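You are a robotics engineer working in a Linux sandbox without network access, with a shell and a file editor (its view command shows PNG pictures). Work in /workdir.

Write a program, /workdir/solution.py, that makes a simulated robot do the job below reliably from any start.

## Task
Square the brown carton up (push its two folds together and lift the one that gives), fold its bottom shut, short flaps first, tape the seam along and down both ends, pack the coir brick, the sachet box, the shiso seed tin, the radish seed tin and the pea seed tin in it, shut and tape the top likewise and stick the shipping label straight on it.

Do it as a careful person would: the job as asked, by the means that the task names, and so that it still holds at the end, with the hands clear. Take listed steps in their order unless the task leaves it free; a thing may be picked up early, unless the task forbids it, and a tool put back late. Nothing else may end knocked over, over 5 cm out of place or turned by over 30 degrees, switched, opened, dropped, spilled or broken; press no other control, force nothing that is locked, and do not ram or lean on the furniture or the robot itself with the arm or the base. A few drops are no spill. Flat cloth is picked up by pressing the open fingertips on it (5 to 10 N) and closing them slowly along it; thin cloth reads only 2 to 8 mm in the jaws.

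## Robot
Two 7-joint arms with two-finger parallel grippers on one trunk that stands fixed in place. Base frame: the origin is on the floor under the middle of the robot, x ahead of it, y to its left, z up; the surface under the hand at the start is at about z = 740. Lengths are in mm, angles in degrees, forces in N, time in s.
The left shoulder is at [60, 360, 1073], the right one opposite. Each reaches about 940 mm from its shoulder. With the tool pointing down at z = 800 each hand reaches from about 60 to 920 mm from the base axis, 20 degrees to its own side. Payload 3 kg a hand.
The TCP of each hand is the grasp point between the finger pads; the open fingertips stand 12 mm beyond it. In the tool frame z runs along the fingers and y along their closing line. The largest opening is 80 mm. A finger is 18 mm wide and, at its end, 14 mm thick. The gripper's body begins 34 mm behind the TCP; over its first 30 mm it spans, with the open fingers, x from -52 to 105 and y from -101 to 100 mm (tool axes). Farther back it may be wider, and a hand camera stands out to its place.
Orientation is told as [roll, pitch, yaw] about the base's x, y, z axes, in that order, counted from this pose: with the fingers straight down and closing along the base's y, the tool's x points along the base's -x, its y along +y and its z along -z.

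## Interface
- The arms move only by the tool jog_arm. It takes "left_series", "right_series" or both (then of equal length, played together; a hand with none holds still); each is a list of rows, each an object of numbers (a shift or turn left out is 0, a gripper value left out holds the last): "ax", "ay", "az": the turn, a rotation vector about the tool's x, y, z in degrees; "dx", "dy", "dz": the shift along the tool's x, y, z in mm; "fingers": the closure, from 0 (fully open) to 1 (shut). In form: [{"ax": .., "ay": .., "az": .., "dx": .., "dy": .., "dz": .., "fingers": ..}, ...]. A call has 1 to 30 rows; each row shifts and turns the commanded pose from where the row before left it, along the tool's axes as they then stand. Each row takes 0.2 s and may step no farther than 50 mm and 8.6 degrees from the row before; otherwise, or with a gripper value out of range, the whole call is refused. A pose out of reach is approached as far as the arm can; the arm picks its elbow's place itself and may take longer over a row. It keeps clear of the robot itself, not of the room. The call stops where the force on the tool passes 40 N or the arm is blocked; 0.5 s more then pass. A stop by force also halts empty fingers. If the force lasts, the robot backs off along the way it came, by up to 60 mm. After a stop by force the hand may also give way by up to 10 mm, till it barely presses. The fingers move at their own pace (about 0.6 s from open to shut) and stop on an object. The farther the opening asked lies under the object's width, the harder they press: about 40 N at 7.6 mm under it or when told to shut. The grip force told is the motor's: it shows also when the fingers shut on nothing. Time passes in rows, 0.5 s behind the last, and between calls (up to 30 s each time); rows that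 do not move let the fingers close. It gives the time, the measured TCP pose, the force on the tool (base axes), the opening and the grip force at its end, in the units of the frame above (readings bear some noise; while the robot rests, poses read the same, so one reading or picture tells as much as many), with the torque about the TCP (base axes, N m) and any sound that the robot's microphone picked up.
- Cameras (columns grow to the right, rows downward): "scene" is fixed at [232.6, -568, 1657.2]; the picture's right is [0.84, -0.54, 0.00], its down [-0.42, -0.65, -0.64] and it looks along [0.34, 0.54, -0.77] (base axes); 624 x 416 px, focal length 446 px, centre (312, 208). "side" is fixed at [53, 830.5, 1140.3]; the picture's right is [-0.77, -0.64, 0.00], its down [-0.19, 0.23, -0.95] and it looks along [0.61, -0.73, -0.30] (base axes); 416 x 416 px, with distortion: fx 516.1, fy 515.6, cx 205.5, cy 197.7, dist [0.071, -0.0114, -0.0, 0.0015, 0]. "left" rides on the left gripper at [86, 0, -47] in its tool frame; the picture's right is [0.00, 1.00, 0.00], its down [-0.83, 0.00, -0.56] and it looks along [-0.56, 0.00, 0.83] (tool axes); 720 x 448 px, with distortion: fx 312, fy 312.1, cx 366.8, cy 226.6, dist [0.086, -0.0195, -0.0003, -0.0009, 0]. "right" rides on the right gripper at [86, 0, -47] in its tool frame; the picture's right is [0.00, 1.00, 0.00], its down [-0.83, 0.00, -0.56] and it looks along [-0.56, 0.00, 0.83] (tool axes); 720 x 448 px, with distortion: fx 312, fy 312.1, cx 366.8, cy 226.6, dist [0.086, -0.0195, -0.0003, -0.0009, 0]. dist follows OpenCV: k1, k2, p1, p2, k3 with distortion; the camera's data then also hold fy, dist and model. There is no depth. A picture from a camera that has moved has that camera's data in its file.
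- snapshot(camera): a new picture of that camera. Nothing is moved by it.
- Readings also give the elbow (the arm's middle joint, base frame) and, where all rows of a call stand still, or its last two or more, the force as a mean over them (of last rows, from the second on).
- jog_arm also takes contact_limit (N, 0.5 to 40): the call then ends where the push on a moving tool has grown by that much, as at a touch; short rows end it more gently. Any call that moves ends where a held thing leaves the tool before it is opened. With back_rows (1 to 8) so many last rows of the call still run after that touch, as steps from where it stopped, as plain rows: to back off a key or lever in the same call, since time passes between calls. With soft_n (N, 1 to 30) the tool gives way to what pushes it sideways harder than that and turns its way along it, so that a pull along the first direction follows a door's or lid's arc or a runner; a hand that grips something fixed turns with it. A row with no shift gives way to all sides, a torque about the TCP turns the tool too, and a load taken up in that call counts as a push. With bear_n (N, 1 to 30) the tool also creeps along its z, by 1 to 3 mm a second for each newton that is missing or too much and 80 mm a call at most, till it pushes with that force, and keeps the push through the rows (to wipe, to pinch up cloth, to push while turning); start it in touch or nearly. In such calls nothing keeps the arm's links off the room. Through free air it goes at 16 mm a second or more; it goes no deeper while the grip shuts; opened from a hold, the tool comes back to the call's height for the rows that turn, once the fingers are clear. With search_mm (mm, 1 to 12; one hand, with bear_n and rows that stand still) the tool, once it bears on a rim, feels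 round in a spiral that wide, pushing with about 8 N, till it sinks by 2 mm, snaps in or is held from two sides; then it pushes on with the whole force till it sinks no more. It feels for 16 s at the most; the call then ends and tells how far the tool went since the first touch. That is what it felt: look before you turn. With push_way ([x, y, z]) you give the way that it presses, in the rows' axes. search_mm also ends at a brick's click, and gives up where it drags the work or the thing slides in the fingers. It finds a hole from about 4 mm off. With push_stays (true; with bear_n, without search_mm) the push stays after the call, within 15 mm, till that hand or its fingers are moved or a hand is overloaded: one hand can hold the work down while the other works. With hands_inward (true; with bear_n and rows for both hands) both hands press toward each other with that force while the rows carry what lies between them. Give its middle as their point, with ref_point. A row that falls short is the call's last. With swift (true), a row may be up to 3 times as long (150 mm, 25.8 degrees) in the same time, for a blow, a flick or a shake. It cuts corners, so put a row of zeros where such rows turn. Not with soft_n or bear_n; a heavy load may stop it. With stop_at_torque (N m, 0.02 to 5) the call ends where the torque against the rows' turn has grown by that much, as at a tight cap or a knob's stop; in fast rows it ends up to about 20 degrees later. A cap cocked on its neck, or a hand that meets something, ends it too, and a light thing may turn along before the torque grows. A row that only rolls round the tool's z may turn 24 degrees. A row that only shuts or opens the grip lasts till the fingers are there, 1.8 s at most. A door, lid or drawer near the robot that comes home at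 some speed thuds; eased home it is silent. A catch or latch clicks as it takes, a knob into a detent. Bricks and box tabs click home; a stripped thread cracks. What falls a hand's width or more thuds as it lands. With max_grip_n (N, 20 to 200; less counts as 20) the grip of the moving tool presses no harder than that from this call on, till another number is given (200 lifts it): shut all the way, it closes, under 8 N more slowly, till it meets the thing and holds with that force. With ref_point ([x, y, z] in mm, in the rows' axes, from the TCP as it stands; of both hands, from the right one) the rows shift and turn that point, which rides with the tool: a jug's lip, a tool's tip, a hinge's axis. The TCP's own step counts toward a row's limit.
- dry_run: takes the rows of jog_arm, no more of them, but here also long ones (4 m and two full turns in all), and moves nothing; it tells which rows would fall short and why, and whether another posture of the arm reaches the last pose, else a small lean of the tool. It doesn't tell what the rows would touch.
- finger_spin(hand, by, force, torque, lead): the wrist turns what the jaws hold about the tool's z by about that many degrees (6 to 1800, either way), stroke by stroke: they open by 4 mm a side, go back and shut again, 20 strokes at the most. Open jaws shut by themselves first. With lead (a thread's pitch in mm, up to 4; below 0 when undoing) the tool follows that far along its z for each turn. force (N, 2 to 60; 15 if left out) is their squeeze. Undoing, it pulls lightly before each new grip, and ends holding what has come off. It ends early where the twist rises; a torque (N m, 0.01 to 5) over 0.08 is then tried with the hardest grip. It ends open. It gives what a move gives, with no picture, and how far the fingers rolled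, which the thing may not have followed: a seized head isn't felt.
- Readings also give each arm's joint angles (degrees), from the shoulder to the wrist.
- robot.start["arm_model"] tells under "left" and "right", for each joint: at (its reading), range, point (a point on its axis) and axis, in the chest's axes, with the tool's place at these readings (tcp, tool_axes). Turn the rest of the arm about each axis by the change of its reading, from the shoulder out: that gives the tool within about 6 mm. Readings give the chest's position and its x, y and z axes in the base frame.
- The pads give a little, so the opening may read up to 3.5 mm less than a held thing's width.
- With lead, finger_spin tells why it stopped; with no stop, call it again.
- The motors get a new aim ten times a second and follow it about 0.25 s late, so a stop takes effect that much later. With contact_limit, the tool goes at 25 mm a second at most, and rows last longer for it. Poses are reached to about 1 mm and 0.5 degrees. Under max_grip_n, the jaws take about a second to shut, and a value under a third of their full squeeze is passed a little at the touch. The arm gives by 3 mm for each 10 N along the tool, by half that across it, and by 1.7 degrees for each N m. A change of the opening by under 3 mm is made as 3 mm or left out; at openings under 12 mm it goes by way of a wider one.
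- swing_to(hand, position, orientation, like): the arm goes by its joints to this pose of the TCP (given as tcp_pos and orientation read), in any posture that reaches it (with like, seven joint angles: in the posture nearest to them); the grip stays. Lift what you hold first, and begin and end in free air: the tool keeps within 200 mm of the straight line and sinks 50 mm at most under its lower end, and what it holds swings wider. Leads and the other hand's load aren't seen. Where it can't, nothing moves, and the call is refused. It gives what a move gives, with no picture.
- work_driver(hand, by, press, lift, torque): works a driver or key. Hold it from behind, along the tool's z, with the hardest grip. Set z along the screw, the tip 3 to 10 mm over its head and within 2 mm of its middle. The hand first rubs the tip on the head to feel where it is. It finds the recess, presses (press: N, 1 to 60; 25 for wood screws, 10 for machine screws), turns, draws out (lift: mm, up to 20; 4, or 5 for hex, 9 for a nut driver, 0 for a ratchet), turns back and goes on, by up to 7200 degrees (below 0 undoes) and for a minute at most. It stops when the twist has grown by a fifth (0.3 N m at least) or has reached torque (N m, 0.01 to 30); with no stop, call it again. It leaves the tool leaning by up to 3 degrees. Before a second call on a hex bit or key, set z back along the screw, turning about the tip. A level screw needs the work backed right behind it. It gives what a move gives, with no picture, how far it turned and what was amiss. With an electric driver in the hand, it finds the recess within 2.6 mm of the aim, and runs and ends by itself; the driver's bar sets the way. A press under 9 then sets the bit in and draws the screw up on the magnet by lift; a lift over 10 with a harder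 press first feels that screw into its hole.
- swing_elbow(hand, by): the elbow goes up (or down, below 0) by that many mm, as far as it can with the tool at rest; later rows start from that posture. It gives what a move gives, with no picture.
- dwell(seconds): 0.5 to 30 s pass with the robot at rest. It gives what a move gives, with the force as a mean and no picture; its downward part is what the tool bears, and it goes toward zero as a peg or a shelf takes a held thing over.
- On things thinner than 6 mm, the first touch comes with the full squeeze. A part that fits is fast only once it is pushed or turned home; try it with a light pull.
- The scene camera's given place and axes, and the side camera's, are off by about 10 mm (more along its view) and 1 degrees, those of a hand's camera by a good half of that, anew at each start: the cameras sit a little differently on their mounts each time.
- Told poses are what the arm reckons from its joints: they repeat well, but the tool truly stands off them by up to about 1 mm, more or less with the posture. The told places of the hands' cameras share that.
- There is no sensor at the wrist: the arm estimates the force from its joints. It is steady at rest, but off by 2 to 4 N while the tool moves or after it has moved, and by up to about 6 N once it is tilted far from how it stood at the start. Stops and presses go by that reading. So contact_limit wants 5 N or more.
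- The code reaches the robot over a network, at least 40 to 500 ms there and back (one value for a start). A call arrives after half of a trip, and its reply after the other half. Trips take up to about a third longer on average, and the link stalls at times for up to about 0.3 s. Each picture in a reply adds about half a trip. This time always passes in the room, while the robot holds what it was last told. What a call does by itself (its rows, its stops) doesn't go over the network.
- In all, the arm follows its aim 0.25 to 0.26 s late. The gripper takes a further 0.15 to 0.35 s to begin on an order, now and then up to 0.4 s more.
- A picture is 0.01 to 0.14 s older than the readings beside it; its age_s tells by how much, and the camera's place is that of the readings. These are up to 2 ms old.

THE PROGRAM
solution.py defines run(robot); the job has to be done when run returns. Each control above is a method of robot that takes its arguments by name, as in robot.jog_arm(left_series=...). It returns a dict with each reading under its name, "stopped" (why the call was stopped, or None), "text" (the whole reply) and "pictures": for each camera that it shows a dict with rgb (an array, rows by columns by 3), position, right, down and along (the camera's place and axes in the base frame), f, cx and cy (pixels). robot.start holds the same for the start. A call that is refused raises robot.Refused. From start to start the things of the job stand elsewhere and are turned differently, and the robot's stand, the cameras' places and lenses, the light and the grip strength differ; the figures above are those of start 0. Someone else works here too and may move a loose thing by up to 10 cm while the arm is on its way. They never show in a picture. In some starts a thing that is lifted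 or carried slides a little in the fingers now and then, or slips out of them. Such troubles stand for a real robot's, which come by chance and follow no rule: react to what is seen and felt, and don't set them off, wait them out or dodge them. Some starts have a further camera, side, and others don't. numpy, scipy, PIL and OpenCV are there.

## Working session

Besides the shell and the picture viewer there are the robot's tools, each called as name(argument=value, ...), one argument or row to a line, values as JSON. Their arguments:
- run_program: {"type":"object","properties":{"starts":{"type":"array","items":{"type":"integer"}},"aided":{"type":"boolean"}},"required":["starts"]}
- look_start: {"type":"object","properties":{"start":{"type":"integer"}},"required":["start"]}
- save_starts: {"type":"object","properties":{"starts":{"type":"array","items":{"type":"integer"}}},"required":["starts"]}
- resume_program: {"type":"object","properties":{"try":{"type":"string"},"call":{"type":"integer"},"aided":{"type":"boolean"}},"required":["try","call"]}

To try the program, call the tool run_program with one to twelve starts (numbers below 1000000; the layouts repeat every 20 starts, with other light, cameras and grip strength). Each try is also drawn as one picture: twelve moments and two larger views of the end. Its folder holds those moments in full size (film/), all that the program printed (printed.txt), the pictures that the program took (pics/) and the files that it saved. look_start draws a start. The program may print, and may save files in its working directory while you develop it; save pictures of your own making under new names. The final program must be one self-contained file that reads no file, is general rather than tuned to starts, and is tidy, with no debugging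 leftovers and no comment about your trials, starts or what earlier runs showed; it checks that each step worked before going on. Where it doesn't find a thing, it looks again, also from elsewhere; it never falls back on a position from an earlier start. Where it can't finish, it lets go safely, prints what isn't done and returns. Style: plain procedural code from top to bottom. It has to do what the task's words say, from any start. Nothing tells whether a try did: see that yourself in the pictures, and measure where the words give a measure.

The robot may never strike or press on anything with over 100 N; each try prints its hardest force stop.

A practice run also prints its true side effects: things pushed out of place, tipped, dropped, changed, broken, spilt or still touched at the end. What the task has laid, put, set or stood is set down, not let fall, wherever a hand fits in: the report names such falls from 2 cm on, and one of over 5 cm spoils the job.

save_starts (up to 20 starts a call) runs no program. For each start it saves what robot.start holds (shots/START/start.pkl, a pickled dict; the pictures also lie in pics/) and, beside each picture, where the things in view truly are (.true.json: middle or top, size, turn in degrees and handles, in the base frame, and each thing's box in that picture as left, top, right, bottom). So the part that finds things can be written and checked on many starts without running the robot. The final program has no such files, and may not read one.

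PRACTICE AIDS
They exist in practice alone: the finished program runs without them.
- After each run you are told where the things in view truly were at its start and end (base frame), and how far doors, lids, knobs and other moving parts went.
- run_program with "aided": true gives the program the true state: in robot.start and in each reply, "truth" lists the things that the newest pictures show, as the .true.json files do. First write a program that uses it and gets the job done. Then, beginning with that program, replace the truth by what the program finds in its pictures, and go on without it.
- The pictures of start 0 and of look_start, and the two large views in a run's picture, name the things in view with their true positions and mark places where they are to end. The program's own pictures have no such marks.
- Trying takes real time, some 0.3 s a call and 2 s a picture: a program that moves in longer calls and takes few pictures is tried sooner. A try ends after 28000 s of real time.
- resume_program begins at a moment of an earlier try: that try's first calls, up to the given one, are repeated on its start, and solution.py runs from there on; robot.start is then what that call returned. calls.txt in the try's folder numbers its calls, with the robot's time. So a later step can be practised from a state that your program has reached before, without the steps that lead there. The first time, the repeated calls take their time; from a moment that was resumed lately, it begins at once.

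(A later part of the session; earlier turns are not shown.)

```bash
cd /workdir/dev; cat src/core.py src/arm.py src/see.py src/fit.py
```

```text
"""Makes up a flat carton, tapes its bottom, packs five goods in it, tapes its top and labels it."""
from contextlib import suppress

import cv2
import numpy as np
from scipy.optimize import least_squares
from scipy.spatial.transform import Rotation as Rot

TABLE = 740.0
SHELF_HEIGHT = 1378.0  # of the lamp under the shelf that overhangs the back of the table
HANDS = ('left', 'right')
SIDE = {'left': 1, 'right': -1}
OTHER = {'left': 'right', 'right': 'left'}
DOWN = np.diag([-1.0, 1.0, -1.0])  # tool axes with the fingers straight down

S = {}  # the robot, its latest reply, the commanded poses and what has been found


class Trouble(Exception):
    """A try did not work out."""


class FellShort(Trouble):
    """An arm could not follow its way."""


class Failure(Exception):
    """A step did not work out in several tries."""


# ---------------------------------------------------------------- geometry

def V(*a):
    return np.array(a, float)


def unit(v):
    return np.array(v, float) / np.linalg.norm(v)


def sind(a):
    return np.sin(np.radians(a))


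def cosd(a):
    return np.cos(np.radians(a))


def Rx(a):
    return Rot.from_euler('x', a, degrees=True).as_matrix()


def Ry(a):
    return Rot.from_euler('y', a, degrees=True).as_matrix()


def Rz(a):
    return Rot.from_euler('z', a, degrees=True).as_matrix()


def angles_of(R):
    """Roll, pitch and yaw."""
    yaw = np.degrees(np.arctan2(R[1, 0], R[0, 0]))
    rest = Rz(-yaw) @ R
    return np.degrees([np.arctan2(-rest[1, 2], rest[1, 1]), np.arctan2(-rest[2, 0], rest[0, 0])]).tolist() + [float(yaw)]


def nearest(angle, to, period):
    """The same angle, give or take whole periods, as near as can be to another."""
    return angle - period * np.round((angle - to) / period)


def frame(z, x):
    """Axes with this z and with their x as near as can be to that one."""
    z = unit(z)
    x = unit(x - z * np.dot(x, z))
    return np.column_stack([x, np.cross(z, x), z])


def place(R, on_tool, at):
    """The pose with tool axes R that puts a point of the tool at a place."""
    return at - R @ on_tool, R


def within(base, pose):
    """A pose given in the axes of another one, told in the base frame."""
    return base[0] + base[1] @ pose[0], base[1] @ pose[1]


def flat(at, heading):
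    return np.array(at, float), Rz(heading)


def lying_at(figures, height=0):
    """The pose of a thing whose figures are x, y and heading."""
    return flat(V(*figures[:2], height), figures[2])


def heading_of(pose):
    return angles_of(pose[1])[2]


def shifted(pose, by):
    return pose[0] + by, pose[1]


def raised(pose, by):
    return shifted(pose, V(0, 0, by))


def turn_between(a, b):
    return Rot.from_matrix(a[1].T @ b[1]).as_rotvec()


def between(a, b, t):
    return a[0] + (b[0] - a[0]) * t, a[1] @ Rot.from_rotvec(turn_between(a, b) * t).as_matrix()


def fractions(a, b, mm, deg):
    """Even steps from pose a to pose b, none longer than mm or deg."""
    n = max(np.linalg.norm(b[0] - a[0]) / mm, np.degrees(np.linalg.norm(turn_between(a, b))) / deg, 1)
    return np.arange(1, np.ceil(n) + 1) / np.ceil(n)


# ---------------------------------------------------------------- moving

def act(control, **arguments):
    try:
        S['reply'] = getattr(S['robot'], control)(**arguments)
    except S['robot'].Refused as refusal:
        raise Trouble(refusal)
    return S['reply']


def pose_of(hand):
    turn = Rot.from_euler('xyz', S['reply'][hand + '_orientation'], degrees=True)
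    return np.array(S['reply'][hand + '_tcp_pos'], float), turn.as_matrix() @ DOWN


def force(hand):
    return np.array(S['reply'][hand + '_force'], float)


def width(hand):
    return S['reply'][hand + '_gripper_width']


def joints(hand):
    return np.array(S['reply'][hand + '_joint angles'], float)


def row(a, b):
    shift, turn = a[1].T @ (b[0] - a[0]), np.degrees(turn_between(a, b))
    return dict(zip(('dx', 'dy', 'dz', 'ax', 'ay', 'az'), map(float, [*shift, *turn])))


def move(ways, mm=40, deg=8, opening=None, **options):
    """Takes each hand in ways through its list of poses, all in step. Tells whether a touch ended the move."""
    poses = {hand: [S[hand]] for hand in ways}
    for aims in zip(*ways.values()):
        legs = {hand: (poses[hand][-1], aim) for hand, aim in zip(ways, aims)}
        steps = max((fractions(*leg, mm, deg) for leg in legs.values()), key=len)
        for hand, leg in legs.items():
            poses[hand] += [between(*leg, t) for t in steps]
    rows = {hand: [row(a, b) for a, b in zip(way, way[1:])] for hand, way in poses.items()}
    if opening is not None:
        for hand in rows:
            rows[hand][0]['fingers'] = 1 - opening / 80
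    count = min(map(len, rows.values()))
    batch = int(np.ceil(count / np.ceil(count / 30)))
    for i in range(0, count, batch):
        reply = act('jog_arm', **{hand + '_series': rows[hand][i:i + batch] for hand in rows}, **options)
        if reply['stopped'] or 'out of reach' in reply['text']:
            for hand in ways:
                S[hand] = pose_of(hand)
                if hand + ' hand out of reach' in reply['text']:
                    S['dead ends'][hand].append(joints(hand))
            if not reply['stopped']:
                raise FellShort('a hand fell short of its aim')
            if 'contact_limit' in options and 'left the tool' not in reply['stopped']:
                return True
            raise Trouble(reply['stopped'])
    for hand, way in poses.items():
        S[hand] = way[-1]
    return False


def go(hand, *poses, **options):
    return move({hand: poses}, **options)


def both(pairs, **options):
    """Takes the two hands through a list of (left, right) poses."""
    return move(dict(zip(HANDS, zip(*pairs))), **options)


def set_opening(hands, opening):
    act('jog_arm', **{hand + '_series': [{'fingers': 1 - opening / 80}] for hand in hands})


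def settle():
    act('jog_arm', left_series=[{}] * 3, right_series=[{}] * 3)


# ---------------------------------------------------------------- postures

GRIPPER = [V(0, 0, -240), V(0, 0, -150), V(0, 65, -70), V(0, -65, -70), V(60, 0, -65), V(0, 0, -35)]  # balls that cover a hand


def chain(hand, q):
    """TCP places, tool axes, joint points and joint axes of an arm, for many sets of joint angles at once."""
    model, chest = S['model'][hand], S['chest']
    turn, offset = np.tile(np.eye(3), (len(q), 1, 1)), np.zeros((len(q), 3))
    points, axes = [], []
    for i in range(7):
        point, axis = model['point'][i] + chest, unit(model['axis'][i])
        points.append(turn @ point + offset)
        axes.append(turn @ axis)
        turn = turn @ Rot.from_rotvec(np.radians(q[:, i:i + 1] - model['at'][i]) * axis).as_matrix()
        offset = points[-1] - turn @ point
    return turn @ (model['tcp'] + chest) + offset, turn @ np.transpose(model['tool_axes']), np.stack(points, 1), np.stack(axes, 1)


def solve(hand, pose, q, rounds, bounded=False):
    """Moves the joint angles to a pose by least steps, as the arm does. Gives them, what each set misses by and how far it is from singular."""
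    low, high = np.transpose(S['model'][hand]['range'])
    for _ in range(rounds):
        p, R, points, axes = chain(hand, q)
        miss = np.hstack([(pose[0] - p) / 300, Rot.from_matrix(pose[1] @ R.transpose(0, 2, 1)).as_rotvec()])
        J = np.concatenate([np.cross(axes, (p[:, None] - points) / 300), axes], 2)
        step = J @ np.linalg.solve(J.transpose(0, 2, 1) @ J + 1e-3 * np.eye(6), miss[..., None])
        q = q + np.degrees(np.clip(step[..., 0], -0.4, 0.4))
        if bounded:
            q = np.clip(q, low, high)
    return q, np.linalg.norm(miss, axis=1) * 300, np.linalg.svd(J, compute_uv=False)[:, -1]


def limbs(hand, q):
    """Centres of balls, about 60 mm in radius, that cover the arm (eight), the gripper and what it holds."""
    p, R, points, _ = chain(hand, q)
    shoulder, elbow, wrist = points[:, 1], points[:, 3], points[:, 4]
    upper = [shoulder + (elbow - shoulder) * t for t in (0.5, 1)]
    fore = [elbow + (wrist - elbow) * t for t in (0.25, 0.5, 0.75, 1)]
    tool = [p + R @ at for at in GRIPPER + S['load'][hand]]
    return np.stack(upper + fore + tool, 1)


def leeway(hand, q, others):
    """Degrees to each joint's limit and to where the arm has got stuck, then half the mm to the mast, the other arm's column, the table, the shelf and the other arm's balls."""
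    low, high = np.transpose(S['model'][hand]['range'])
    balls = limbs(hand, q)
    x, y, z = balls.transpose(2, 0, 1)
    mast = np.hypot(x + 150, y) - 110
    column = np.sqrt((x - 60) ** 2 + (y + SIDE[hand] * 360) ** 2 + np.maximum(z - 1100, 0) ** 2) - 170
    table = np.minimum(z[:, :6].min(1) - 110, z[:, 6:8].min(1) - 85) - TABLE
    shelf = np.hypot(np.maximum(S['shelf'] - x, 0), np.maximum(SHELF_HEIGHT - z, 0)) - 62
    apart = np.linalg.norm(balls[:, :6, None] - others, axis=3).min((1, 2)) - 170
    stuck = abs(q[:, None] - np.reshape(S['dead ends'][hand], (-1, 7))).max(2).min(1, initial=999) - 15
    return np.column_stack([np.minimum(q - low, high - q), stuck, np.column_stack([mast.min(1), column.min(1), table, shelf.min(1), apart]) / 2])


def postures(hand, poses, others, q=None):
    """Follows a list of poses from many postures, while the other hand follows another. Gives the joint angles along the way and each posture's least leeway."""
    if q is None:
        low, high = np.transpose(S['model'][hand]['range'])
        q = low + (high - low) * np.random.default_rng(0).uniform(0.1, 0.9, (200, 7))
        q = solve(hand, poses[0], q, 30, bounded=True)[0]
    way, least, other_q = [], np.full((len(q), 14), 999.0), joints(OTHER[hand])[None]
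    other_is_ready = np.allclose(others[0][0], S[OTHER[hand]][0])
    legs = zip(poses, poses[1:], others, others[1:])
    for pose, other in [(poses[0], others[0])] + [(between(a, b, t), between(c, d, t)) for a, b, c, d in legs for t in fractions(a, b, 50, 10)]:
        q, miss, regular = solve(hand, pose, q, 4)
        way.append(q)
        other_q = solve(OTHER[hand], other, other_q, 3)[0]
        balls = limbs(OTHER[hand], other_q)[0] if other_is_ready else other[0] + GRIPPER @ other[1].T
        least = np.minimum(least, np.column_stack([leeway(hand, q, balls), np.where(miss < 3, 120 * regular - 8, -99)]))
    return np.stack(way, 1), least


def room(hand, q):
    """Half the mm that each posture keeps from the carton, the leaflet, the low things, the other arm and what is fixed."""
    balls, others = limbs(hand, q), limbs(OTHER[hand], joints(OTHER[hand])[None])[0]
    x, y, z = balls.transpose(2, 0, 1)
    carton = np.hypot(np.maximum(np.hypot(x - S['centre'][0], y - S['centre'][1]) - 140, 0), np.maximum(z - 995, 0))
    leaflet = np.hypot(np.maximum(S['shelf'] + 150 - x, 0), np.maximum(z - 1005, 0))
    apart = np.linalg.norm(balls[:, :, None] - others, axis=3).min((1, 2))
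    fixed = 2 * leeway(hand, q, others)[:, 8:].min(1)
    return np.minimum.reduce([carton.min(1) - 50, leaflet.min(1) - 50, z.min(1) - 880, apart - 130, fixed]) / 2


def swing_leeway(hand, start, ends):
    """The least room on the way by the joints between one posture and each of many."""
    return np.min([room(hand, start + (ends - start) * t) for t in np.linspace(0, 1, 17)[1:-1]], 0)


def swing(hand, q):
    """Takes an arm to a posture along the straight way of its joints, in short swings. Tells whether it got there."""
    start = joints(hand)
    count = int(np.ceil(abs(q - start).max() / 45))
    for step in np.linspace(start, q, count + 1)[1:]:
        p, R = (part[0] for part in chain(hand, step[None])[:2])
        turn = angles_of(R @ DOWN)
        try:
            stopped = act('swing_to', hand=hand, position=p.tolist(), orientation=turn, like=step.tolist())['stopped']
        except Trouble:
            continue
        S[hand] = pose_of(hand)
        if stopped:
            raise Trouble(stopped)
        if abs(joints(hand) - step).max() > 60:
            break
    return abs(joints(hand) - q).max() < 25


def swings_to(hand, q, seed):
    """The postures to pass on the way to posture q, in one swing or two, and the least leeway on that way."""
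    now = joints(hand)
    single = swing_leeway(hand, now, q[None])[0]
    if single > 12 and not seed:
        return [q], single
    low, high = np.transpose(S['model'][hand]['range'])
    detours = np.random.default_rng(seed).normal(0, 22, (400, 7))
    halts = np.clip((now + q) / 2 + detours, low + 15, high - 15)
    least = np.minimum(swing_leeway(hand, now, halts), swing_leeway(hand, q, halts))
    best = np.argmax(np.minimum(least, 15) - 0.05 * np.linalg.norm(detours, axis=1))
    return ([halts[best], q], least[best]) if seed or least[best] > single + 3 else ([q], single)


def aside(hand, pose):
    """The same pose, high up and on the hand's own side of the carton, where it may turn freely."""
    x, y, z = pose[0]
    return V(np.clip(x, 440 + 60 * max(pose[1][0, 2], 0), 620), S['centre'][1] + SIDE[hand] * max(SIDE[hand] * (y - S['centre'][1]), 250), max(z, 1030)), pose[1]


def withdraw(*hands):
    ways = {hand: [aside(hand, S[hand])] for hand in hands if np.linalg.norm(aside(hand, S[hand])[0] - S[hand][0]) > 30}
    if ways:
        move(ways)


def prepare(hand, poses, others):
    """Brings a hand to the first of these poses, in a posture from which it can follow them all while the other hand follows its own."""
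    for attempt in range(4):
        now = joints(hand)
        direct = postures(hand, [S[hand]] + poses, others[:1] + others, now[None])[1].min()
        if direct > 12:
            break
        way, least = postures(hand, poses, others)
        first, along = way[:, 0], least.min(1)
        merit = np.minimum(along, 20) - 0.012 * abs(first - now).sum(1)
        plans = []
        for i in np.argsort(-merit):
            if along[i] > direct + 2 and len(plans) < 5 and all(abs(first[i] - plan[1][-1]).max() > 25 for plan in plans):
                halts, free = swings_to(hand, first[i], attempt)
                plans.append((min(merit[i], free + 5) - len(halts), halts, free))
        if not plans:
            break
        merit, halts, free = max(plans, key=lambda plan: plan[0])
        if free > -10 and all(swing(hand, q) for q in halts):
            break
    go(hand, poses[0])


def get_ready(ways):
    """Brings each hand in ways through free air to the first of its poses, so that it can follow them all."""
    with suppress(FellShort):
        withdraw(*ways)
    round_trips = {hand: [aside(hand, poses[0]), *poses, aside(hand, poses[-1])] for hand, poses in ways.items()}
    for hand, poses in round_trips.items():
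        prepare(hand, poses, round_trips.get(OTHER[hand], [S[OTHER[hand]]] * len(poses)))
    move({hand: poses[:1] for hand, poses in ways.items()})


def ready(hand, poses):
    get_ready({hand: poses})


def ready_both(pairs):
    get_ready(dict(zip(HANDS, zip(*pairs))))


# ---------------------------------------------------------------- pictures

def develop(hand, picture):
    """A hand camera's picture, freed of distortion, with the camera as told and a mask of what the fingers leave in view."""
    K = np.array([[picture['f'], 0, picture['cx']], [0, picture.get('fy', picture['f']), picture['cy']], [0, 0, 1]], float)
    size = picture['rgb'].shape[1::-1]
    maps = cv2.initUndistortRectifyMap(K, V(*picture.get('dist', [0] * 5)), None, K, size, cv2.CV_32FC1)
    axes = Rot.from_matrix(np.column_stack([picture['right'], picture['down'], picture['along']])).as_matrix()
    view = dict(hand=hand, K=K, camera=(V(*picture['position']), axes), likeness={})
    view['rgb'] = cv2.remap(picture['rgb'].astype(np.float32), *maps, cv2.INTER_CUBIC)
    view['seen'] = cv2.remap(np.ones(size[::-1], np.float32), *maps, cv2.INTER_NEAREST)
    (at, R), half = pose_of(hand), width(hand) / 2
    for side in (1, -1):
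        finger = [at + R @ V(x, side * (half + y), z) for x in (-13, 13) for y, z in ((-4, 16), (22, 16), (-4, -34), (44, -34))]
        cv2.fillConvexPoly(view['seen'], cv2.convexHull(project(view, finger).astype(np.int32)), 0)
    view['seen'] = cv2.erode(view['seen'], np.ones((7, 7)), borderValue=0)
    return view


def snap(hand):
    return corrected(develop(hand, S['robot'].snapshot(camera=hand)['pictures'][hand]), S['camera error'].get(hand, np.zeros(6)))


def corrected(view, error):
    """The same picture, with its camera shifted and turned by six figures."""
    return dict(view, camera=within(view['camera'], (error[:3], Rot.from_rotvec(np.radians(error[3:])).as_matrix())))


def project(view, points):
    at, axes = view['camera']
    ray = (np.asarray(points) - at) @ axes @ view['K'].T
    return ray[..., :2] / np.maximum(ray[..., 2:], 10)


def sample(image, pixels):
    """The image's values at a two-dimensional array of pixel places, and 0 outside it."""
    return cv2.remap(image, pixels.astype(np.float32), None, cv2.INTER_LINEAR)


def plan_grid(centre, reach, step):
    """A level grid of points round a place, laid out as seen from above."""
    offsets = np.arange(-reach, reach + step / 2, step)
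    x, y = np.meshgrid(offsets, offsets, indexing='ij')
    return centre + np.dstack([x, y, 0 * x])


# ---------------------------------------------------------------- finding shapes in pictures

CAMERA_SPREAD = V(5, 5, 8, 0.6, 0.6, 0.6)  # how far a hand's camera may sit off its told place and axes

# Ranges of hue (degrees), saturation and brightness, with the table's grey taken as neutral and 1.
COLOURS = {
    'card': ((17, 46), (0.22, 2), (0.1, 9)),
    'coir': ((12, 28), (0.45, 2), (0.1, 1.25)),
    'yellow': ((40, 64), (0.27, 2), (0.7, 9)),
    'purple': ((-68, -20), (0.13, 2), (0.2, 9)),
    'red': ((-15, 11), (0.18, 2), (0.3, 9)),
    'green': ((78, 140), (0.14, 2), (0.2, 9)),
    'white': ((-999, 999), (-1, 0.24), (1.28, 9)),
    'pale': ((-999, 999), (-1, 0.14), (1.25, 9)),
}


def likeness(view, colour):
    """How well each pixel matches a colour, from 0 to 1."""
    if colour not in view['likeness']:
        balanced = np.maximum(cv2.GaussianBlur(view['rgb'], (0, 0), 0.8), 1) / S['grey'][view['hand']]
        hue, saturation, brightness = cv2.split(cv2.cvtColor(balanced.astype(np.float32), cv2.COLOR_RGB2HSV))
        ranges = zip(((hue + 100) % 360 - 100, saturation, brightness), COLOURS[colour], (6, 0.1, 0.3))
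        view['likeness'][colour] = np.prod([np.clip(np.minimum(value - low, high - value) / blur + 0.5, 0, 1) for value, (low, high), blur in ranges], 0)
    return view['likeness'][colour]


def outline(parts, view):
    """Points along the visible outline of some convex parts, each as a blend of their corners, and the outward direction at each."""
    corners = project(view, np.concatenate(parts)).clip(-2000, 2000)
    solid, unity = np.zeros_like(view['seen']), np.eye(len(corners))
    blends, normals, first = [], [], 0
    for part in parts:
        hull = first + cv2.convexHull(corners[first:first + len(part)].astype(np.float32), returnPoints=False)[:, 0]
        cv2.fillConvexPoly(solid, np.int32(corners[hull] * 16), 1, shift=4)
        first += len(part)
        for a, b in zip(hull, np.roll(hull, -1)):
            (dx, dy), length = corners[b] - corners[a], np.linalg.norm(corners[b] - corners[a])
            count = int(length / 4 + 0.6)
            blends += [unity[a] + (unity[b] - unity[a]) * (k + 0.5) / count for k in range(count)]
            normals += [(dy / length, -dx / length)] * count if count else []
    blends, normals = np.reshape(blends, (-1, len(corners))), np.reshape(normals, (-1, 2))
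    pixels = project(view, blends @ np.concatenate(parts))
    outer = sample(solid, (pixels + 3 * normals)[None])[0] < 0.1
    visible = outer & (sample(view['seen'], pixels[None])[0] > 0.9)
    return blends[visible], normals[visible], pixels[visible], outer.sum()


def edges(parts, view, colour, reach):
    """Where the thing's colour ends near each point of its outline, and how clear an edge that is."""
    blends, normals, pixels, whole = outline(parts, view)
    steps = np.arange(-reach - 3, reach + 3.1, 0.5)
    lines = np.vstack([pixels[:, None] + normals[:, None] * steps[:, None], np.zeros((1, len(steps), 2))])
    alike, rgb = sample(likeness(view, colour), lines)[:-1], sample(view['rgb'], lines)[:-1]
    drop = np.maximum(alike[:, :-12] + alike[:, 1:-11] - alike[:, 11:-1] - alike[:, 12:], 0) / 2
    contrast = np.linalg.norm(rgb[:, 4:-8] - rgb[:, 8:-4], axis=2) * (sample(view['seen'], lines)[:-1, 6:-6] > 0.9)
    strength = contrast * (drop > 0.3)
    best = np.argmax(np.sqrt(strength) * drop / (1 + (steps[6:-6] / reach) ** 2), 1)
    near = (abs(np.arange(strength.shape[1]) - best[:, None]) <= 3) * strength ** 3 + 1e-9
    offset = near @ steps[6:-6] / near.sum(1)
    rows = np.arange(len(best))
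    return blends, normals, pixels + normals * offset[:, None], drop[rows, best] * (strength[rows, best] > 4), whole


def fit_all(things, guesses, views):
    """Fits the outlines of things to the pictures, and with them the error of any camera that is not yet calibrated.

    Gives the things' figures, each camera's error and the share of outline that lies on edges."""
    loose = {view['hand'] for view in views} - set(S['camera error'])
    guesses = [*guesses, np.zeros(6), np.zeros(6)]
    spread = np.concatenate([thing['spread'] for thing in things] + [CAMERA_SPREAD * (hand in loose) for hand in HANDS])
    guess, change = np.concatenate(guesses), np.zeros(len(spread))

    def unpack(change):
        *figures, left, right = np.split(guess + change * spread, np.cumsum([len(part) for part in guesses[:-1]]))
        return figures, {'left': left, 'right': right}

    def scene(change):
        figures, errors = unpack(change)
        cameras = [corrected(view, errors[view['hand']]) for view in views]
        return [(parts, view, colour) for parts, colour in [(t['shape'](*f), t['colour']) for t, f in zip(things, figures)] for view in cameras]

    def misses(change):
        return np.concatenate([((project(view, blends @ np.concatenate(parts)) - pixels) * normals).sum(1)
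                               for (parts, view, _), (blends, normals, pixels, *_) in zip(scene(change), found)])

    for reach in (16, 12, 8, 5, 3, 2):
        found = [edges(*sight, reach) for sight in scene(change)]
        clear, miss = np.concatenate([edge[3] for edge in found]), misses(change)
        slopes = np.column_stack([misses(change + 0.01 * step) - miss if step @ spread else 0 * miss for step in np.eye(len(guess))]) / 0.01
        step = np.zeros(len(guess))
        for scale in np.geomspace(reach, 0.2 * reach + 0.3, 6):
            weighted = slopes.T * clear / (1 + ((miss + slopes @ step) / scale) ** 2) ** 2
            step = -np.linalg.solve(weighted @ slopes + 4 * np.eye(len(guess)), weighted @ miss + 4 * change)
        change += step
    on_edges = ((abs(miss + slopes @ step) < 1.3) & (clear > 0)).sum()
    return *unpack(change), on_edges / max(len(miss), 0.6 * sum(edge[4] for edge in found), 1)


def fit(thing, guess, views):
    figures, _, share = fit_all([thing], [guess], views)
    return share / thing['clear'], figures[0]


def likely_places(thing, guess, views, reach, turn):
    """The few places and headings within reach at which a thing falls on its colour and its surroundings do not."""
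    offsets = plan_grid(V(0, 0, 0), reach, max(reach / 30, 4)).reshape(-1, 3)
    rng, scores, moves = np.random.default_rng(0), [], []

    def share(points):
        pixels = [project(view, points + offsets[:, None]) for view in views]
        seen = sum(sample(view['seen'], px).mean(1) for view, px in zip(views, pixels))
        return sum(sample(likeness(view, thing['colour']) * view['seen'], px).mean(1) for view, px in zip(views, pixels)) / (seen + 0.3)

    for by in np.linspace(-turn, turn, 2 * int(np.ceil(turn / 12)) + 1):
        parts = thing['shape'](*guess[:2], guess[2] + by, *guess[3:])
        inside = np.concatenate([rng.dirichlet(np.full(len(part), 1.5 / len(part)), 120 // len(parts)) @ part for part in parts])
        rim = np.concatenate([(part + np.roll(part, k, 0)) / 2 for part in parts for k in (0, 2)])
        scores.append(share(inside) - 0.8 * share(rim + 0.5 * (rim - rim.mean(0))))
        moves.append(offsets + V(0, 0, by))
    scores, moves, best = np.concatenate(scores), np.concatenate(moves), []
    for _ in range(6):
        best.append(moves[np.argmax(scores)])
        scores[np.linalg.norm(moves - best[-1], axis=1) < 27] = -1
    return [guess + np.pad(by, (0, len(guess) - 3)) for by in best]


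def locate(thing, guess, views, reach=130):
    """Finds a thing near where it is guessed to be. Gives how well it fits, near 1 if well, and its figures: x, y, heading and any more."""
    fits = [fit(thing, guess, views)]
    if fits[0][0] < 0.8:
        fits += [fit(thing, start, views) for start in likely_places(thing, guess, views, reach, thing['turn'])]
    return fit(thing, max(fits, key=lambda result: result[0])[1], views)
```

```bash
cd /workdir/dev; cat src/shapes.py src/find.py src/hold.py src/t1.py
```

```text
# ---------------------------------------------------------------- the shapes of things, as lists of convex parts

HALF_LENGTH, HALF_WIDTH = 113.75, 78.5  # of the carton, outside
TOPS = {'bottom up': 918.75, 'upright': 845.5}  # the height of the carton's face that is on top
BOARD_TOP, GUN_MIDDLE, FEEDER_TOP = 746.0, 769.0, 815.0


def block(xs, ys, zs):
    return np.array([(x, y, z) for x in xs for y in ys for z in zs], float)


def disc(x, y, z, radius):
    return np.array([(x + radius * cosd(a), y + radius * sind(a), z) for a in range(0, 360, 15)])


def laid(parts, x, y, heading, z=0):
    turn = Rz(heading).T
    return [part @ turn + V(x, y, z) for part in parts]


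def outside(points, pose, *halves):
    """How far points lie outside a rectangle or a box round a pose."""
    return (abs((points - pose[0]) @ pose[1])[..., :len(halves)] - halves).max(-1)


def off_board(points):
    return outside(points, lying_at(S['at']['picking board']), 95, 140)


def ground(x, y):
    """The height of what a good stands on there."""
    return TABLE if 'picking board' in S['at'] and off_board(V(x, y, 0)) > 0 else BOARD_TOP


def rigid(colour, clear, turn, *parts, height=lambda x, y: 0):
    """A thing of one colour that lies level; clear is the share of its outline that stands out, turn how far it may be turned."""
    def shape(x, y, heading):
        return laid(parts, x, y, heading, height(x, y))
    return dict(shape=shape, parts=parts, colour=colour, clear=clear, turn=turn, spread=V(20, 20, 10))


def tube_shape(x, y, heading, lean):
    """The opened carton, lying on an end wall with its long walls leaning. x and y are those of its middle at height 900."""
    parts = [block((-50.5, 50.5), (-78.5, 78.5), (0, 226)), block((-126.5, 126.5), (-78.5, 78.5), (4, 222)), block((-123, 123), (-73, 73), (0, 226))]
    slant = np.array([(1, 0, 0), (0, 1, 0), (0, sind(lean), cosd(lean))])
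    return laid([part @ slant + V(0, (TABLE - 900) * slant[2, 1] / slant[2, 2], TABLE) for part in parts], x, y, heading)


def standing(top):
    """The standing carton, its end walls skewed by shear, with the angles of the two long flaps and the two short ones on top."""
    def shape(x, y, heading, shear, *flaps):
        parts = [block((-112, 112), (-78, 78), (TABLE - 0.5, top))]
        for angle, turn, (hinge, drop, half) in zip(flaps, (90, -90, 180, 0), [(77, 1.75, 107.5)] * 2 + [(112, 5.75, 72)] * 2):
            parts.append((block((-1.75, 1.75), (-half, half), (0, 75)) @ Ry(-angle).T + V(hinge, 0, top - drop)) @ Rz(turn).T)
        return laid([part + np.outer(part[:, 1], V(sind(shear), 0, 0)) for part in parts], x, y, heading)
    return dict(shape=shape, colour='card', clear=0.9, turn=36, spread=V(20, 20, 10, 3, 15, 15, 15, 15))


LABEL = block((-50.3, 50.3), (-38.3, 38.3), (0,))
COIR_END = np.vstack([block((-25.7, 25.7), (24, 49.7), (33,)), block((-25.7, 25.7), (49.7,), (0.5,))])  # what shows beside the paper band
TIN_BAND = np.vstack([disc(0, 0, z, 26.7) for z in (-12.3, 12.3)])  # the coloured part of a tin's side
HUB = disc(36.4, -9.6, 792, 35.5)  # of the gun, when its side plate is on top and covers most of it
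LOOKS = {
    'flat': rigid('card', 0.85, 36, block((-50.5, 50.5), (-182, 184), (741, 747)), block((-126.5, 126.5), (-179, 35), (744, 752)),
                  block((-123.5, 123.5), (35, 181), (744, 749))),
    'tube': dict(shape=tube_shape, colour='card', clear=0.8, turn=36, spread=V(20, 20, 10, 10)),
    'bottom up': standing(TOPS['bottom up']),
    'on end': rigid('card', 0.85, 36, block((-89.5, 89.5), (-78, 78), (TABLE, 966))),
    'upright': standing(TOPS['upright']),
    'picking board': rigid('pale', 0.75, 90, block((-95, 95), (-140, 140), (744, BOARD_TOP))),
    'coir brick': rigid('coir', 0.8, 90, COIR_END, COIR_END * V(1, -1, 1), height=ground),
    'sachet box': rigid('yellow', 0.95, 90, block((-23.8, 23.8), (-42.3, 42.3), (0, 29.5)), height=ground),
    'shiso seed tin': rigid('purple', 0.9, 0, disc(0, 0, 40, 24.2), height=ground),
    'radish seed tin': rigid('red', 0.9, 0, disc(0, 0, 40, 24.2), height=ground),
    'pea seed tin': rigid('green', 0.9, 0, disc(0, 0, 40, 24.2), height=ground),
    'tape gun': rigid('red', 0.95, 72, block((-152.5, -22.5), (-28, -7), (754.5, 783)), disc(36.4, 9.6, 794, 38)),
    'upturned gun': rigid('red', 0.8, 180, block((-152.5, -40), (7, 28), (749, 778)), HUB[HUB[:, 1] < -22]),
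    'label': rigid('white', 0.95, 36, LABEL + V(0, 0, FEEDER_TOP)),
}


# ---------------------------------------------------------------- looking for things

FITS = 0.6  # a thing counts as found where it fits better than this
VIEWPOINTS = [(V(-120, 0, 290), 0), (V(-10, 110, 270), -70), (V(-190, 40, 240), -15), (V(-10, -110, 270), 70), (V(30, 0, 290), 0)]
LOW_VIEWPOINTS = [(V(-154, 184, 220), -50), (V(0, 240, 220), -90), (V(184, 154, 220), -125)]


def looking_at(hand, target, viewpoint, farthest=580):
    """The pose in which a hand's camera looks at a place from a viewpoint: an offset from it, and a heading."""
    offset, heading = viewpoint[0] * V(1, SIDE[hand], 1), viewpoint[1] * SIDE[hand]
    target = np.clip(V(*target[:2], 770), V(460, -480, 0), V(farthest, 450, 999))
    return place(frame(-offset, Rz(heading) @ V(-1, 0, 0)) @ Ry(34.2), V(86, 0, -47), target + offset)


def look_round(targets, viewpoints, farthest=580):
    """Takes pictures from these viewpoints round each hand's target."""
    ways = {hand: [looking_at(hand, target, viewpoint, farthest) for viewpoint in viewpoints] for hand, target in targets.items()}
    get_ready(ways)
    views = {hand: [] for hand in ways}
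    for k in range(len(viewpoints)):
        with suppress(FellShort):
            move({hand: [way[k]] for hand, way in ways.items()})
        for hand in ways:
            views[hand].append(snap(hand))
    return views


def look_of(name):
    return S['upturned'].get(name, LOOKS[name])


def find(hand, name, guess, views, reach=130):
    """Finds a thing in these pictures or else in new ones from elsewhere, and notes where it is."""
    look = look_of(name)
    quality, figures = locate(look, guess, views, reach)
    for viewpoint in VIEWPOINTS:
        if quality < FITS:
            ready(hand, [looking_at(hand, guess, viewpoint)])
            quality, figures = locate(look, guess, [snap(hand)], 250)
    if quality < FITS:
        raise Trouble('the %s is not to be seen' % name)
    S['at'][name] = figures


def approach(hand, name, opening, way_for):
    """Brings a hand through the first two poses of a way that depends on where a thing is, till it is seen to stay there. Gives the way."""
    stays = False
    for _ in range(5):
        was = S['at'][name]
        ready(hand, way_for(was))
        go(hand, way_for(was)[1], opening=opening)
        if stays:
            return way_for(was)
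        settle()
        there = S['reply']
        find(hand, name, was, [snap(hand)])
        stays = (abs(S['at'][name] - was) < 8).all()
        if stays and S['reply'] is there:
            return way_for(S['at'][name])
    raise Trouble('the %s does not stay in its place' % name)


def table_grey(views, middle):
    grid = plan_grid(V(*middle[:2], TABLE), 220, 10)
    return np.median(np.concatenate([sample(view['rgb'], project(view, grid))[sample(view['seen'], project(view, grid)) > 0.9] for view in views]), 0)


def calibrate(hand, names, guess, views):
    """Learns how a hand's camera is off, from the things that show clearly in its views. Gives the views corrected."""
    S['grey'][hand] = table_grey(views, guess)
    found = [(LOOKS[name], *locate(LOOKS[name], S['at'].get(name, guess), views[:1], 160)) for name in names]
    things, guesses = zip((LOOKS['flat'], carton_guess('flat')), *[(thing, figures) for thing, quality, figures in found if quality > FITS])
    _, errors, share = fit_all(things, guesses, views)
    if share < 0.3 or len(things) < 2:
        raise Trouble('the views of the %s camera do not agree' % hand)
    S['camera error'][hand] = errors[hand]
    return [corrected(view, errors[hand]) for view in views]


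def survey():
    """Looks at both sides of the table from all round, calibrates the hands' cameras and finds the things."""
    middles = {hand: V(540, 370 * SIDE[hand], 0) for hand in HANDS}
    S['at'], S['camera error'] = {}, {}
    ready_both([[looking_at(hand, middles[hand], (V(-150, 0, 310), 0)) for hand in HANDS]])
    set_opening(HANDS, 80)
    first = {hand: [snap(hand)] for hand in HANDS}
    S['grey'] = {hand: table_grey(first[hand], middles[hand]) for hand in HANDS}
    middles['left'] = np.median([locate(LOOKS[name], middles['left'], first['left'], 250)[1] for name in GOODS], 0) * V(1, 1, 0)
    find('right', 'tape gun', middles['right'], first['right'], 250)
    find('right', 'label', S['at']['tape gun'] * V(1, 1, 0) + V(25, -175, 0), first['right'], 75)
    middles['right'], S['shelf'] = (S['at']['tape gun'] + S['at']['label']) / 2, S['at']['label'][0] + 45
    views = look_round(middles, VIEWPOINTS)
    find_carton()
    for hand, names in ('left', list(GOODS)), ('right', ['tape gun', 'label']):
        views[hand] = calibrate(hand, names, middles[hand], views[hand])
        for name in names:
            find(hand, name, S['at'].get(name, middles[hand]), views[hand], 160)
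    find('left', 'picking board', np.mean([S['at'][name] for name in GOODS], 0) * V(1, 1, 0) + V(0, 0, S['at']['sachet box'][2]), views['left'], 60)
    x, gun = S['at']['label'][0], clear_of_feeder(S['at']['tape gun'], 3)
    S['spot'], S['gun home'], S['seen at'] = V(np.clip(550, x - 100, x + 15), gun[1] + 272, 0), S['at']['tape gun'].copy(), None


def carton_guess(form):
    return V(*S['centre'][:2], S['heading'], S['skew'], *S['flaps'])[:len(LOOKS[form]['spread'])]


def silhouette(parts, view):
    solid = np.zeros_like(view['seen'])
    for part in parts:
        cv2.fillConvexPoly(solid, cv2.convexHull(np.int32(project(view, part).clip(-2000, 2000) * 16)), 1, shift=4)
    return solid


def past(parts, view):
    """The same picture, with what these parts cover masked out."""
    return dict(view, seen=view['seen'] * (1 - silhouette(parts, view)))


def carton_top():
    body, *top_flaps = LOOKS[S['form']]['shape'](*carton_guess(S['form']))
    return [body[1::2], *top_flaps]


def coverage(parts, views, colour):
    """The pixels of a colour that the parts cover, less those of other colours."""
    return sum(np.vdot(silhouette(parts, view) * view['seen'], likeness(view, colour) - 0.5) for view in views)


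def locate_carton(form, views, reach, turn):
    """Finds the carton in one of its forms, and tries every angle for each flap on its top."""
    _, figures = locate(dict(LOOKS[form], turn=turn), carton_guess(form), views, reach)
    for k in range(4, len(figures)):
        trials = [np.where(np.arange(8) == k, angle, figures) for angle in [figures[k], *range(-90, 91, 6)]]
        scores = [coverage(LOOKS[form]['shape'](*trial), views, 'card') for trial in trials]
        if max(scores) > scores[0] + 150:
            figures = trials[np.argmax(scores)]
    return *fit(LOOKS[form], figures, views), form


def find_carton(*new_forms):
    """Gives the carton's pose. If a hand has moved since it was last seen, looks for it with both, in its last form or a new one."""
    for shift, *scope in ((-20, 130, 36), (-80, 250, 90), (30, 250, 90)):
        if S['seen at'] is not S['reply']:
            ready_both([[(S['centre'] + V(shift, 230 * SIDE[hand], 1075), Rx(-20 * SIDE[hand]) @ Rz(-90 * SIDE[hand]) @ DOWN) for hand in HANDS]])
            set_opening(['left'] if S['pinching'] else HANDS, 80)
            S['views'] = [snap(hand) for hand in HANDS]
            quality, figures, form = max((locate_carton(form, S['views'], *scope) for form in {S['form'], *new_forms}), key=lambda found: found[0])
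            if quality > FITS:
                x, y, heading, skew, *flaps = np.pad(figures, (0, 8 - len(figures)))
                S.update(centre=V(x, y, 0), heading=nearest(heading, -5, 180), skew=skew, flaps=np.minimum(flaps, 90), form=form, top=TOPS.get(form))
                S['seen at'] = S['reply']
    if S['seen at'] is not S['reply']:
        raise Trouble('the carton is not to be seen')
    return flat(S['centre'], S['heading'])


def has_form(form):
    find_carton(form)
    return S['form'] == form


def make_sure_of_carton():
    """Looks from where the hands are whether someone has moved the carton."""
    guess = carton_guess(S['form'])
    quality, figures = locate(LOOKS[S['form']], guess, [snap(hand) for hand in HANDS])
    if quality > 0.5 and np.linalg.norm(figures[:2] - guess[:2]) > 12:
        raise Trouble('the carton has been moved')


# ---------------------------------------------------------------- taking, putting back and trying again

def reach_round(hand, name, pick):
    """Lowers an open hand round a thing, after a last look from close by."""
    go(hand, raised(pick, 45))
    settle()
    was = S['at'][name]
    quality, figures = locate(look_of(name), was, [snap(hand)], 60)
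    if quality < 0.2 or np.linalg.norm(figures[:2] - was[:2]) > 8:
        raise Trouble('the %s has been moved' % name)
    if go(hand, pick, mm=4, contact_limit=12):
        raise Trouble('the fingers did not pass round the %s' % name)


def close_on(hand, name, pick, max_grip_n=200):
    act('jog_arm', **{hand + '_series': [{'fingers': 1}]}, max_grip_n=max_grip_n)
    settle()
    S['held'][hand], S['way back'][hand] = name, [pick]


def take(hand, name, pick, size):
    """Grips a thing of this size and lifts it a little."""
    reach_round(hand, name, pick)
    close_on(hand, name, pick)
    if abs(width(hand) - size) > 5:
        raise Trouble('the %s hand missed its grip on the %s' % (hand, name))
    go(hand, raised(pick, 20), mm=8)


def follow(hand, way):
    """Carries a thing through these poses, and notes them as the way back."""
    for pose in way:
        go(hand, pose, mm=28, deg=6)
        S['way back'][hand].append(pose)


def release(hand, opening):
    set_opening([hand], opening)
    S['held'][hand], S['load'][hand] = None, []


def put_back(hand):
    """Takes a thing back along the way it came, lowers it till it rests, and lets go."""
    pick, *way = S['way back'][hand]
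    go(hand, *way[::-1], raised(pick, 18), mm=30, deg=6)
    go(hand, pick, mm=3, contact_limit=12)
    release(hand, min(width(hand) + 22, 80))
    go(hand, raised(pick, 45), *way[:1])


def let_go():
    """Sets down what the hands carry and draws them back. Notes where a thing has left the fingers."""
    for hand in HANDS:
        S[hand] = pose_of(hand)
        if S['held'][hand] and width(hand) < 10:
            S['at'][S['held'][hand]][:2] = S[hand][0][:2]
            S['astray'].add(S['held'][hand])
            release(hand, 0)
    if S['carrying']:
        S['carrying'] = False
        with suppress(Trouble):
            both([[raised(S[hand], -150) for hand in HANDS]], mm=4, contact_limit=10)
    for hand in [hand for hand in HANDS[::-1] if S[hand][0][2] < 1050 or S['held'][hand]]:
        with suppress(Trouble):
            go(hand, raised(S[hand], 40) if S['held'][hand] else shifted(S[hand], -35 * S[hand][1][:, 2]), mm=12)
        with suppress(Trouble):
            go(hand, raised(S[hand], max(1000 - S[hand][0][2], 0)), mm=15)
    for hand in HANDS:
        if S['held'][hand]:
            with suppress(Trouble):
                put_back(hand)


def achieve(done, action, tries=4):
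    """Repeats an action, letting go after any trouble, till the look at its result is satisfied."""
    trouble = Trouble('it did not work out in %d tries' % tries)
    for attempt in range(tries + 1):
        try:
            if done():
                return
            if attempt < tries:
                action()
        except Trouble as latest:
            trouble = latest
            let_go()
    raise Failure(trouble)
def drop(k):
    """Carries the gun on its usual way and opens the fingers somewhere on it."""
    achieve(gun_is_free, lambda: drag_gun(clear_of_feeder(S['at']['tape gun'], 3)))
    box, top = find_carton(), S['top']
    def way_for(gun):
        pick = on_gun(gun, GRIP)
        out = shifted(pick, V(max(455 - pick[0][0], 0), 0, 0))
        there = [pick, raised(out, 100), (V(box[0][0] + 50, gun[1] - 60, 1030), Rz(-90) @ GRIP[1]), gun_at(box, 170, top + 10, 48), gun_at(box, 140, top - 30, 48), gun_at(box, 140, top + 5, 48)]
        return [raised(out, 250), raised(out, 110)] + there
    S['load']['right'] = [GRIP[1].T @ (at - GRIP[0]) for at in (V(36, 10, 0), V(115, -35, 0))]
    way = approach('right', 'tape gun', 44, way_for)[2:]
    take('right', 'tape gun', way[0], 22)
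    i = int(k); follow('right', way[1:i + 1] + [between(way[i], way[i + 1], k - i)])
    set_opening(['right'], 40); settle(); set_opening(['right'], 0); settle()
    let_go(); find_carton()
def trial():
    restore(*FROM); S['seen at'] = None; S['gun home'] = S['at']['tape gun'].copy() - S['gun shifted by']; S['upturned'] = {}
    for k in DROPS:
        trace('DROP', k)
        try: drop(k)
        except Trouble: let_go(); find_carton()
        return_gun()
FROM, DROPS = ('122_start411', 278), [3.0, 4.5, 2.0, 2.5]
```

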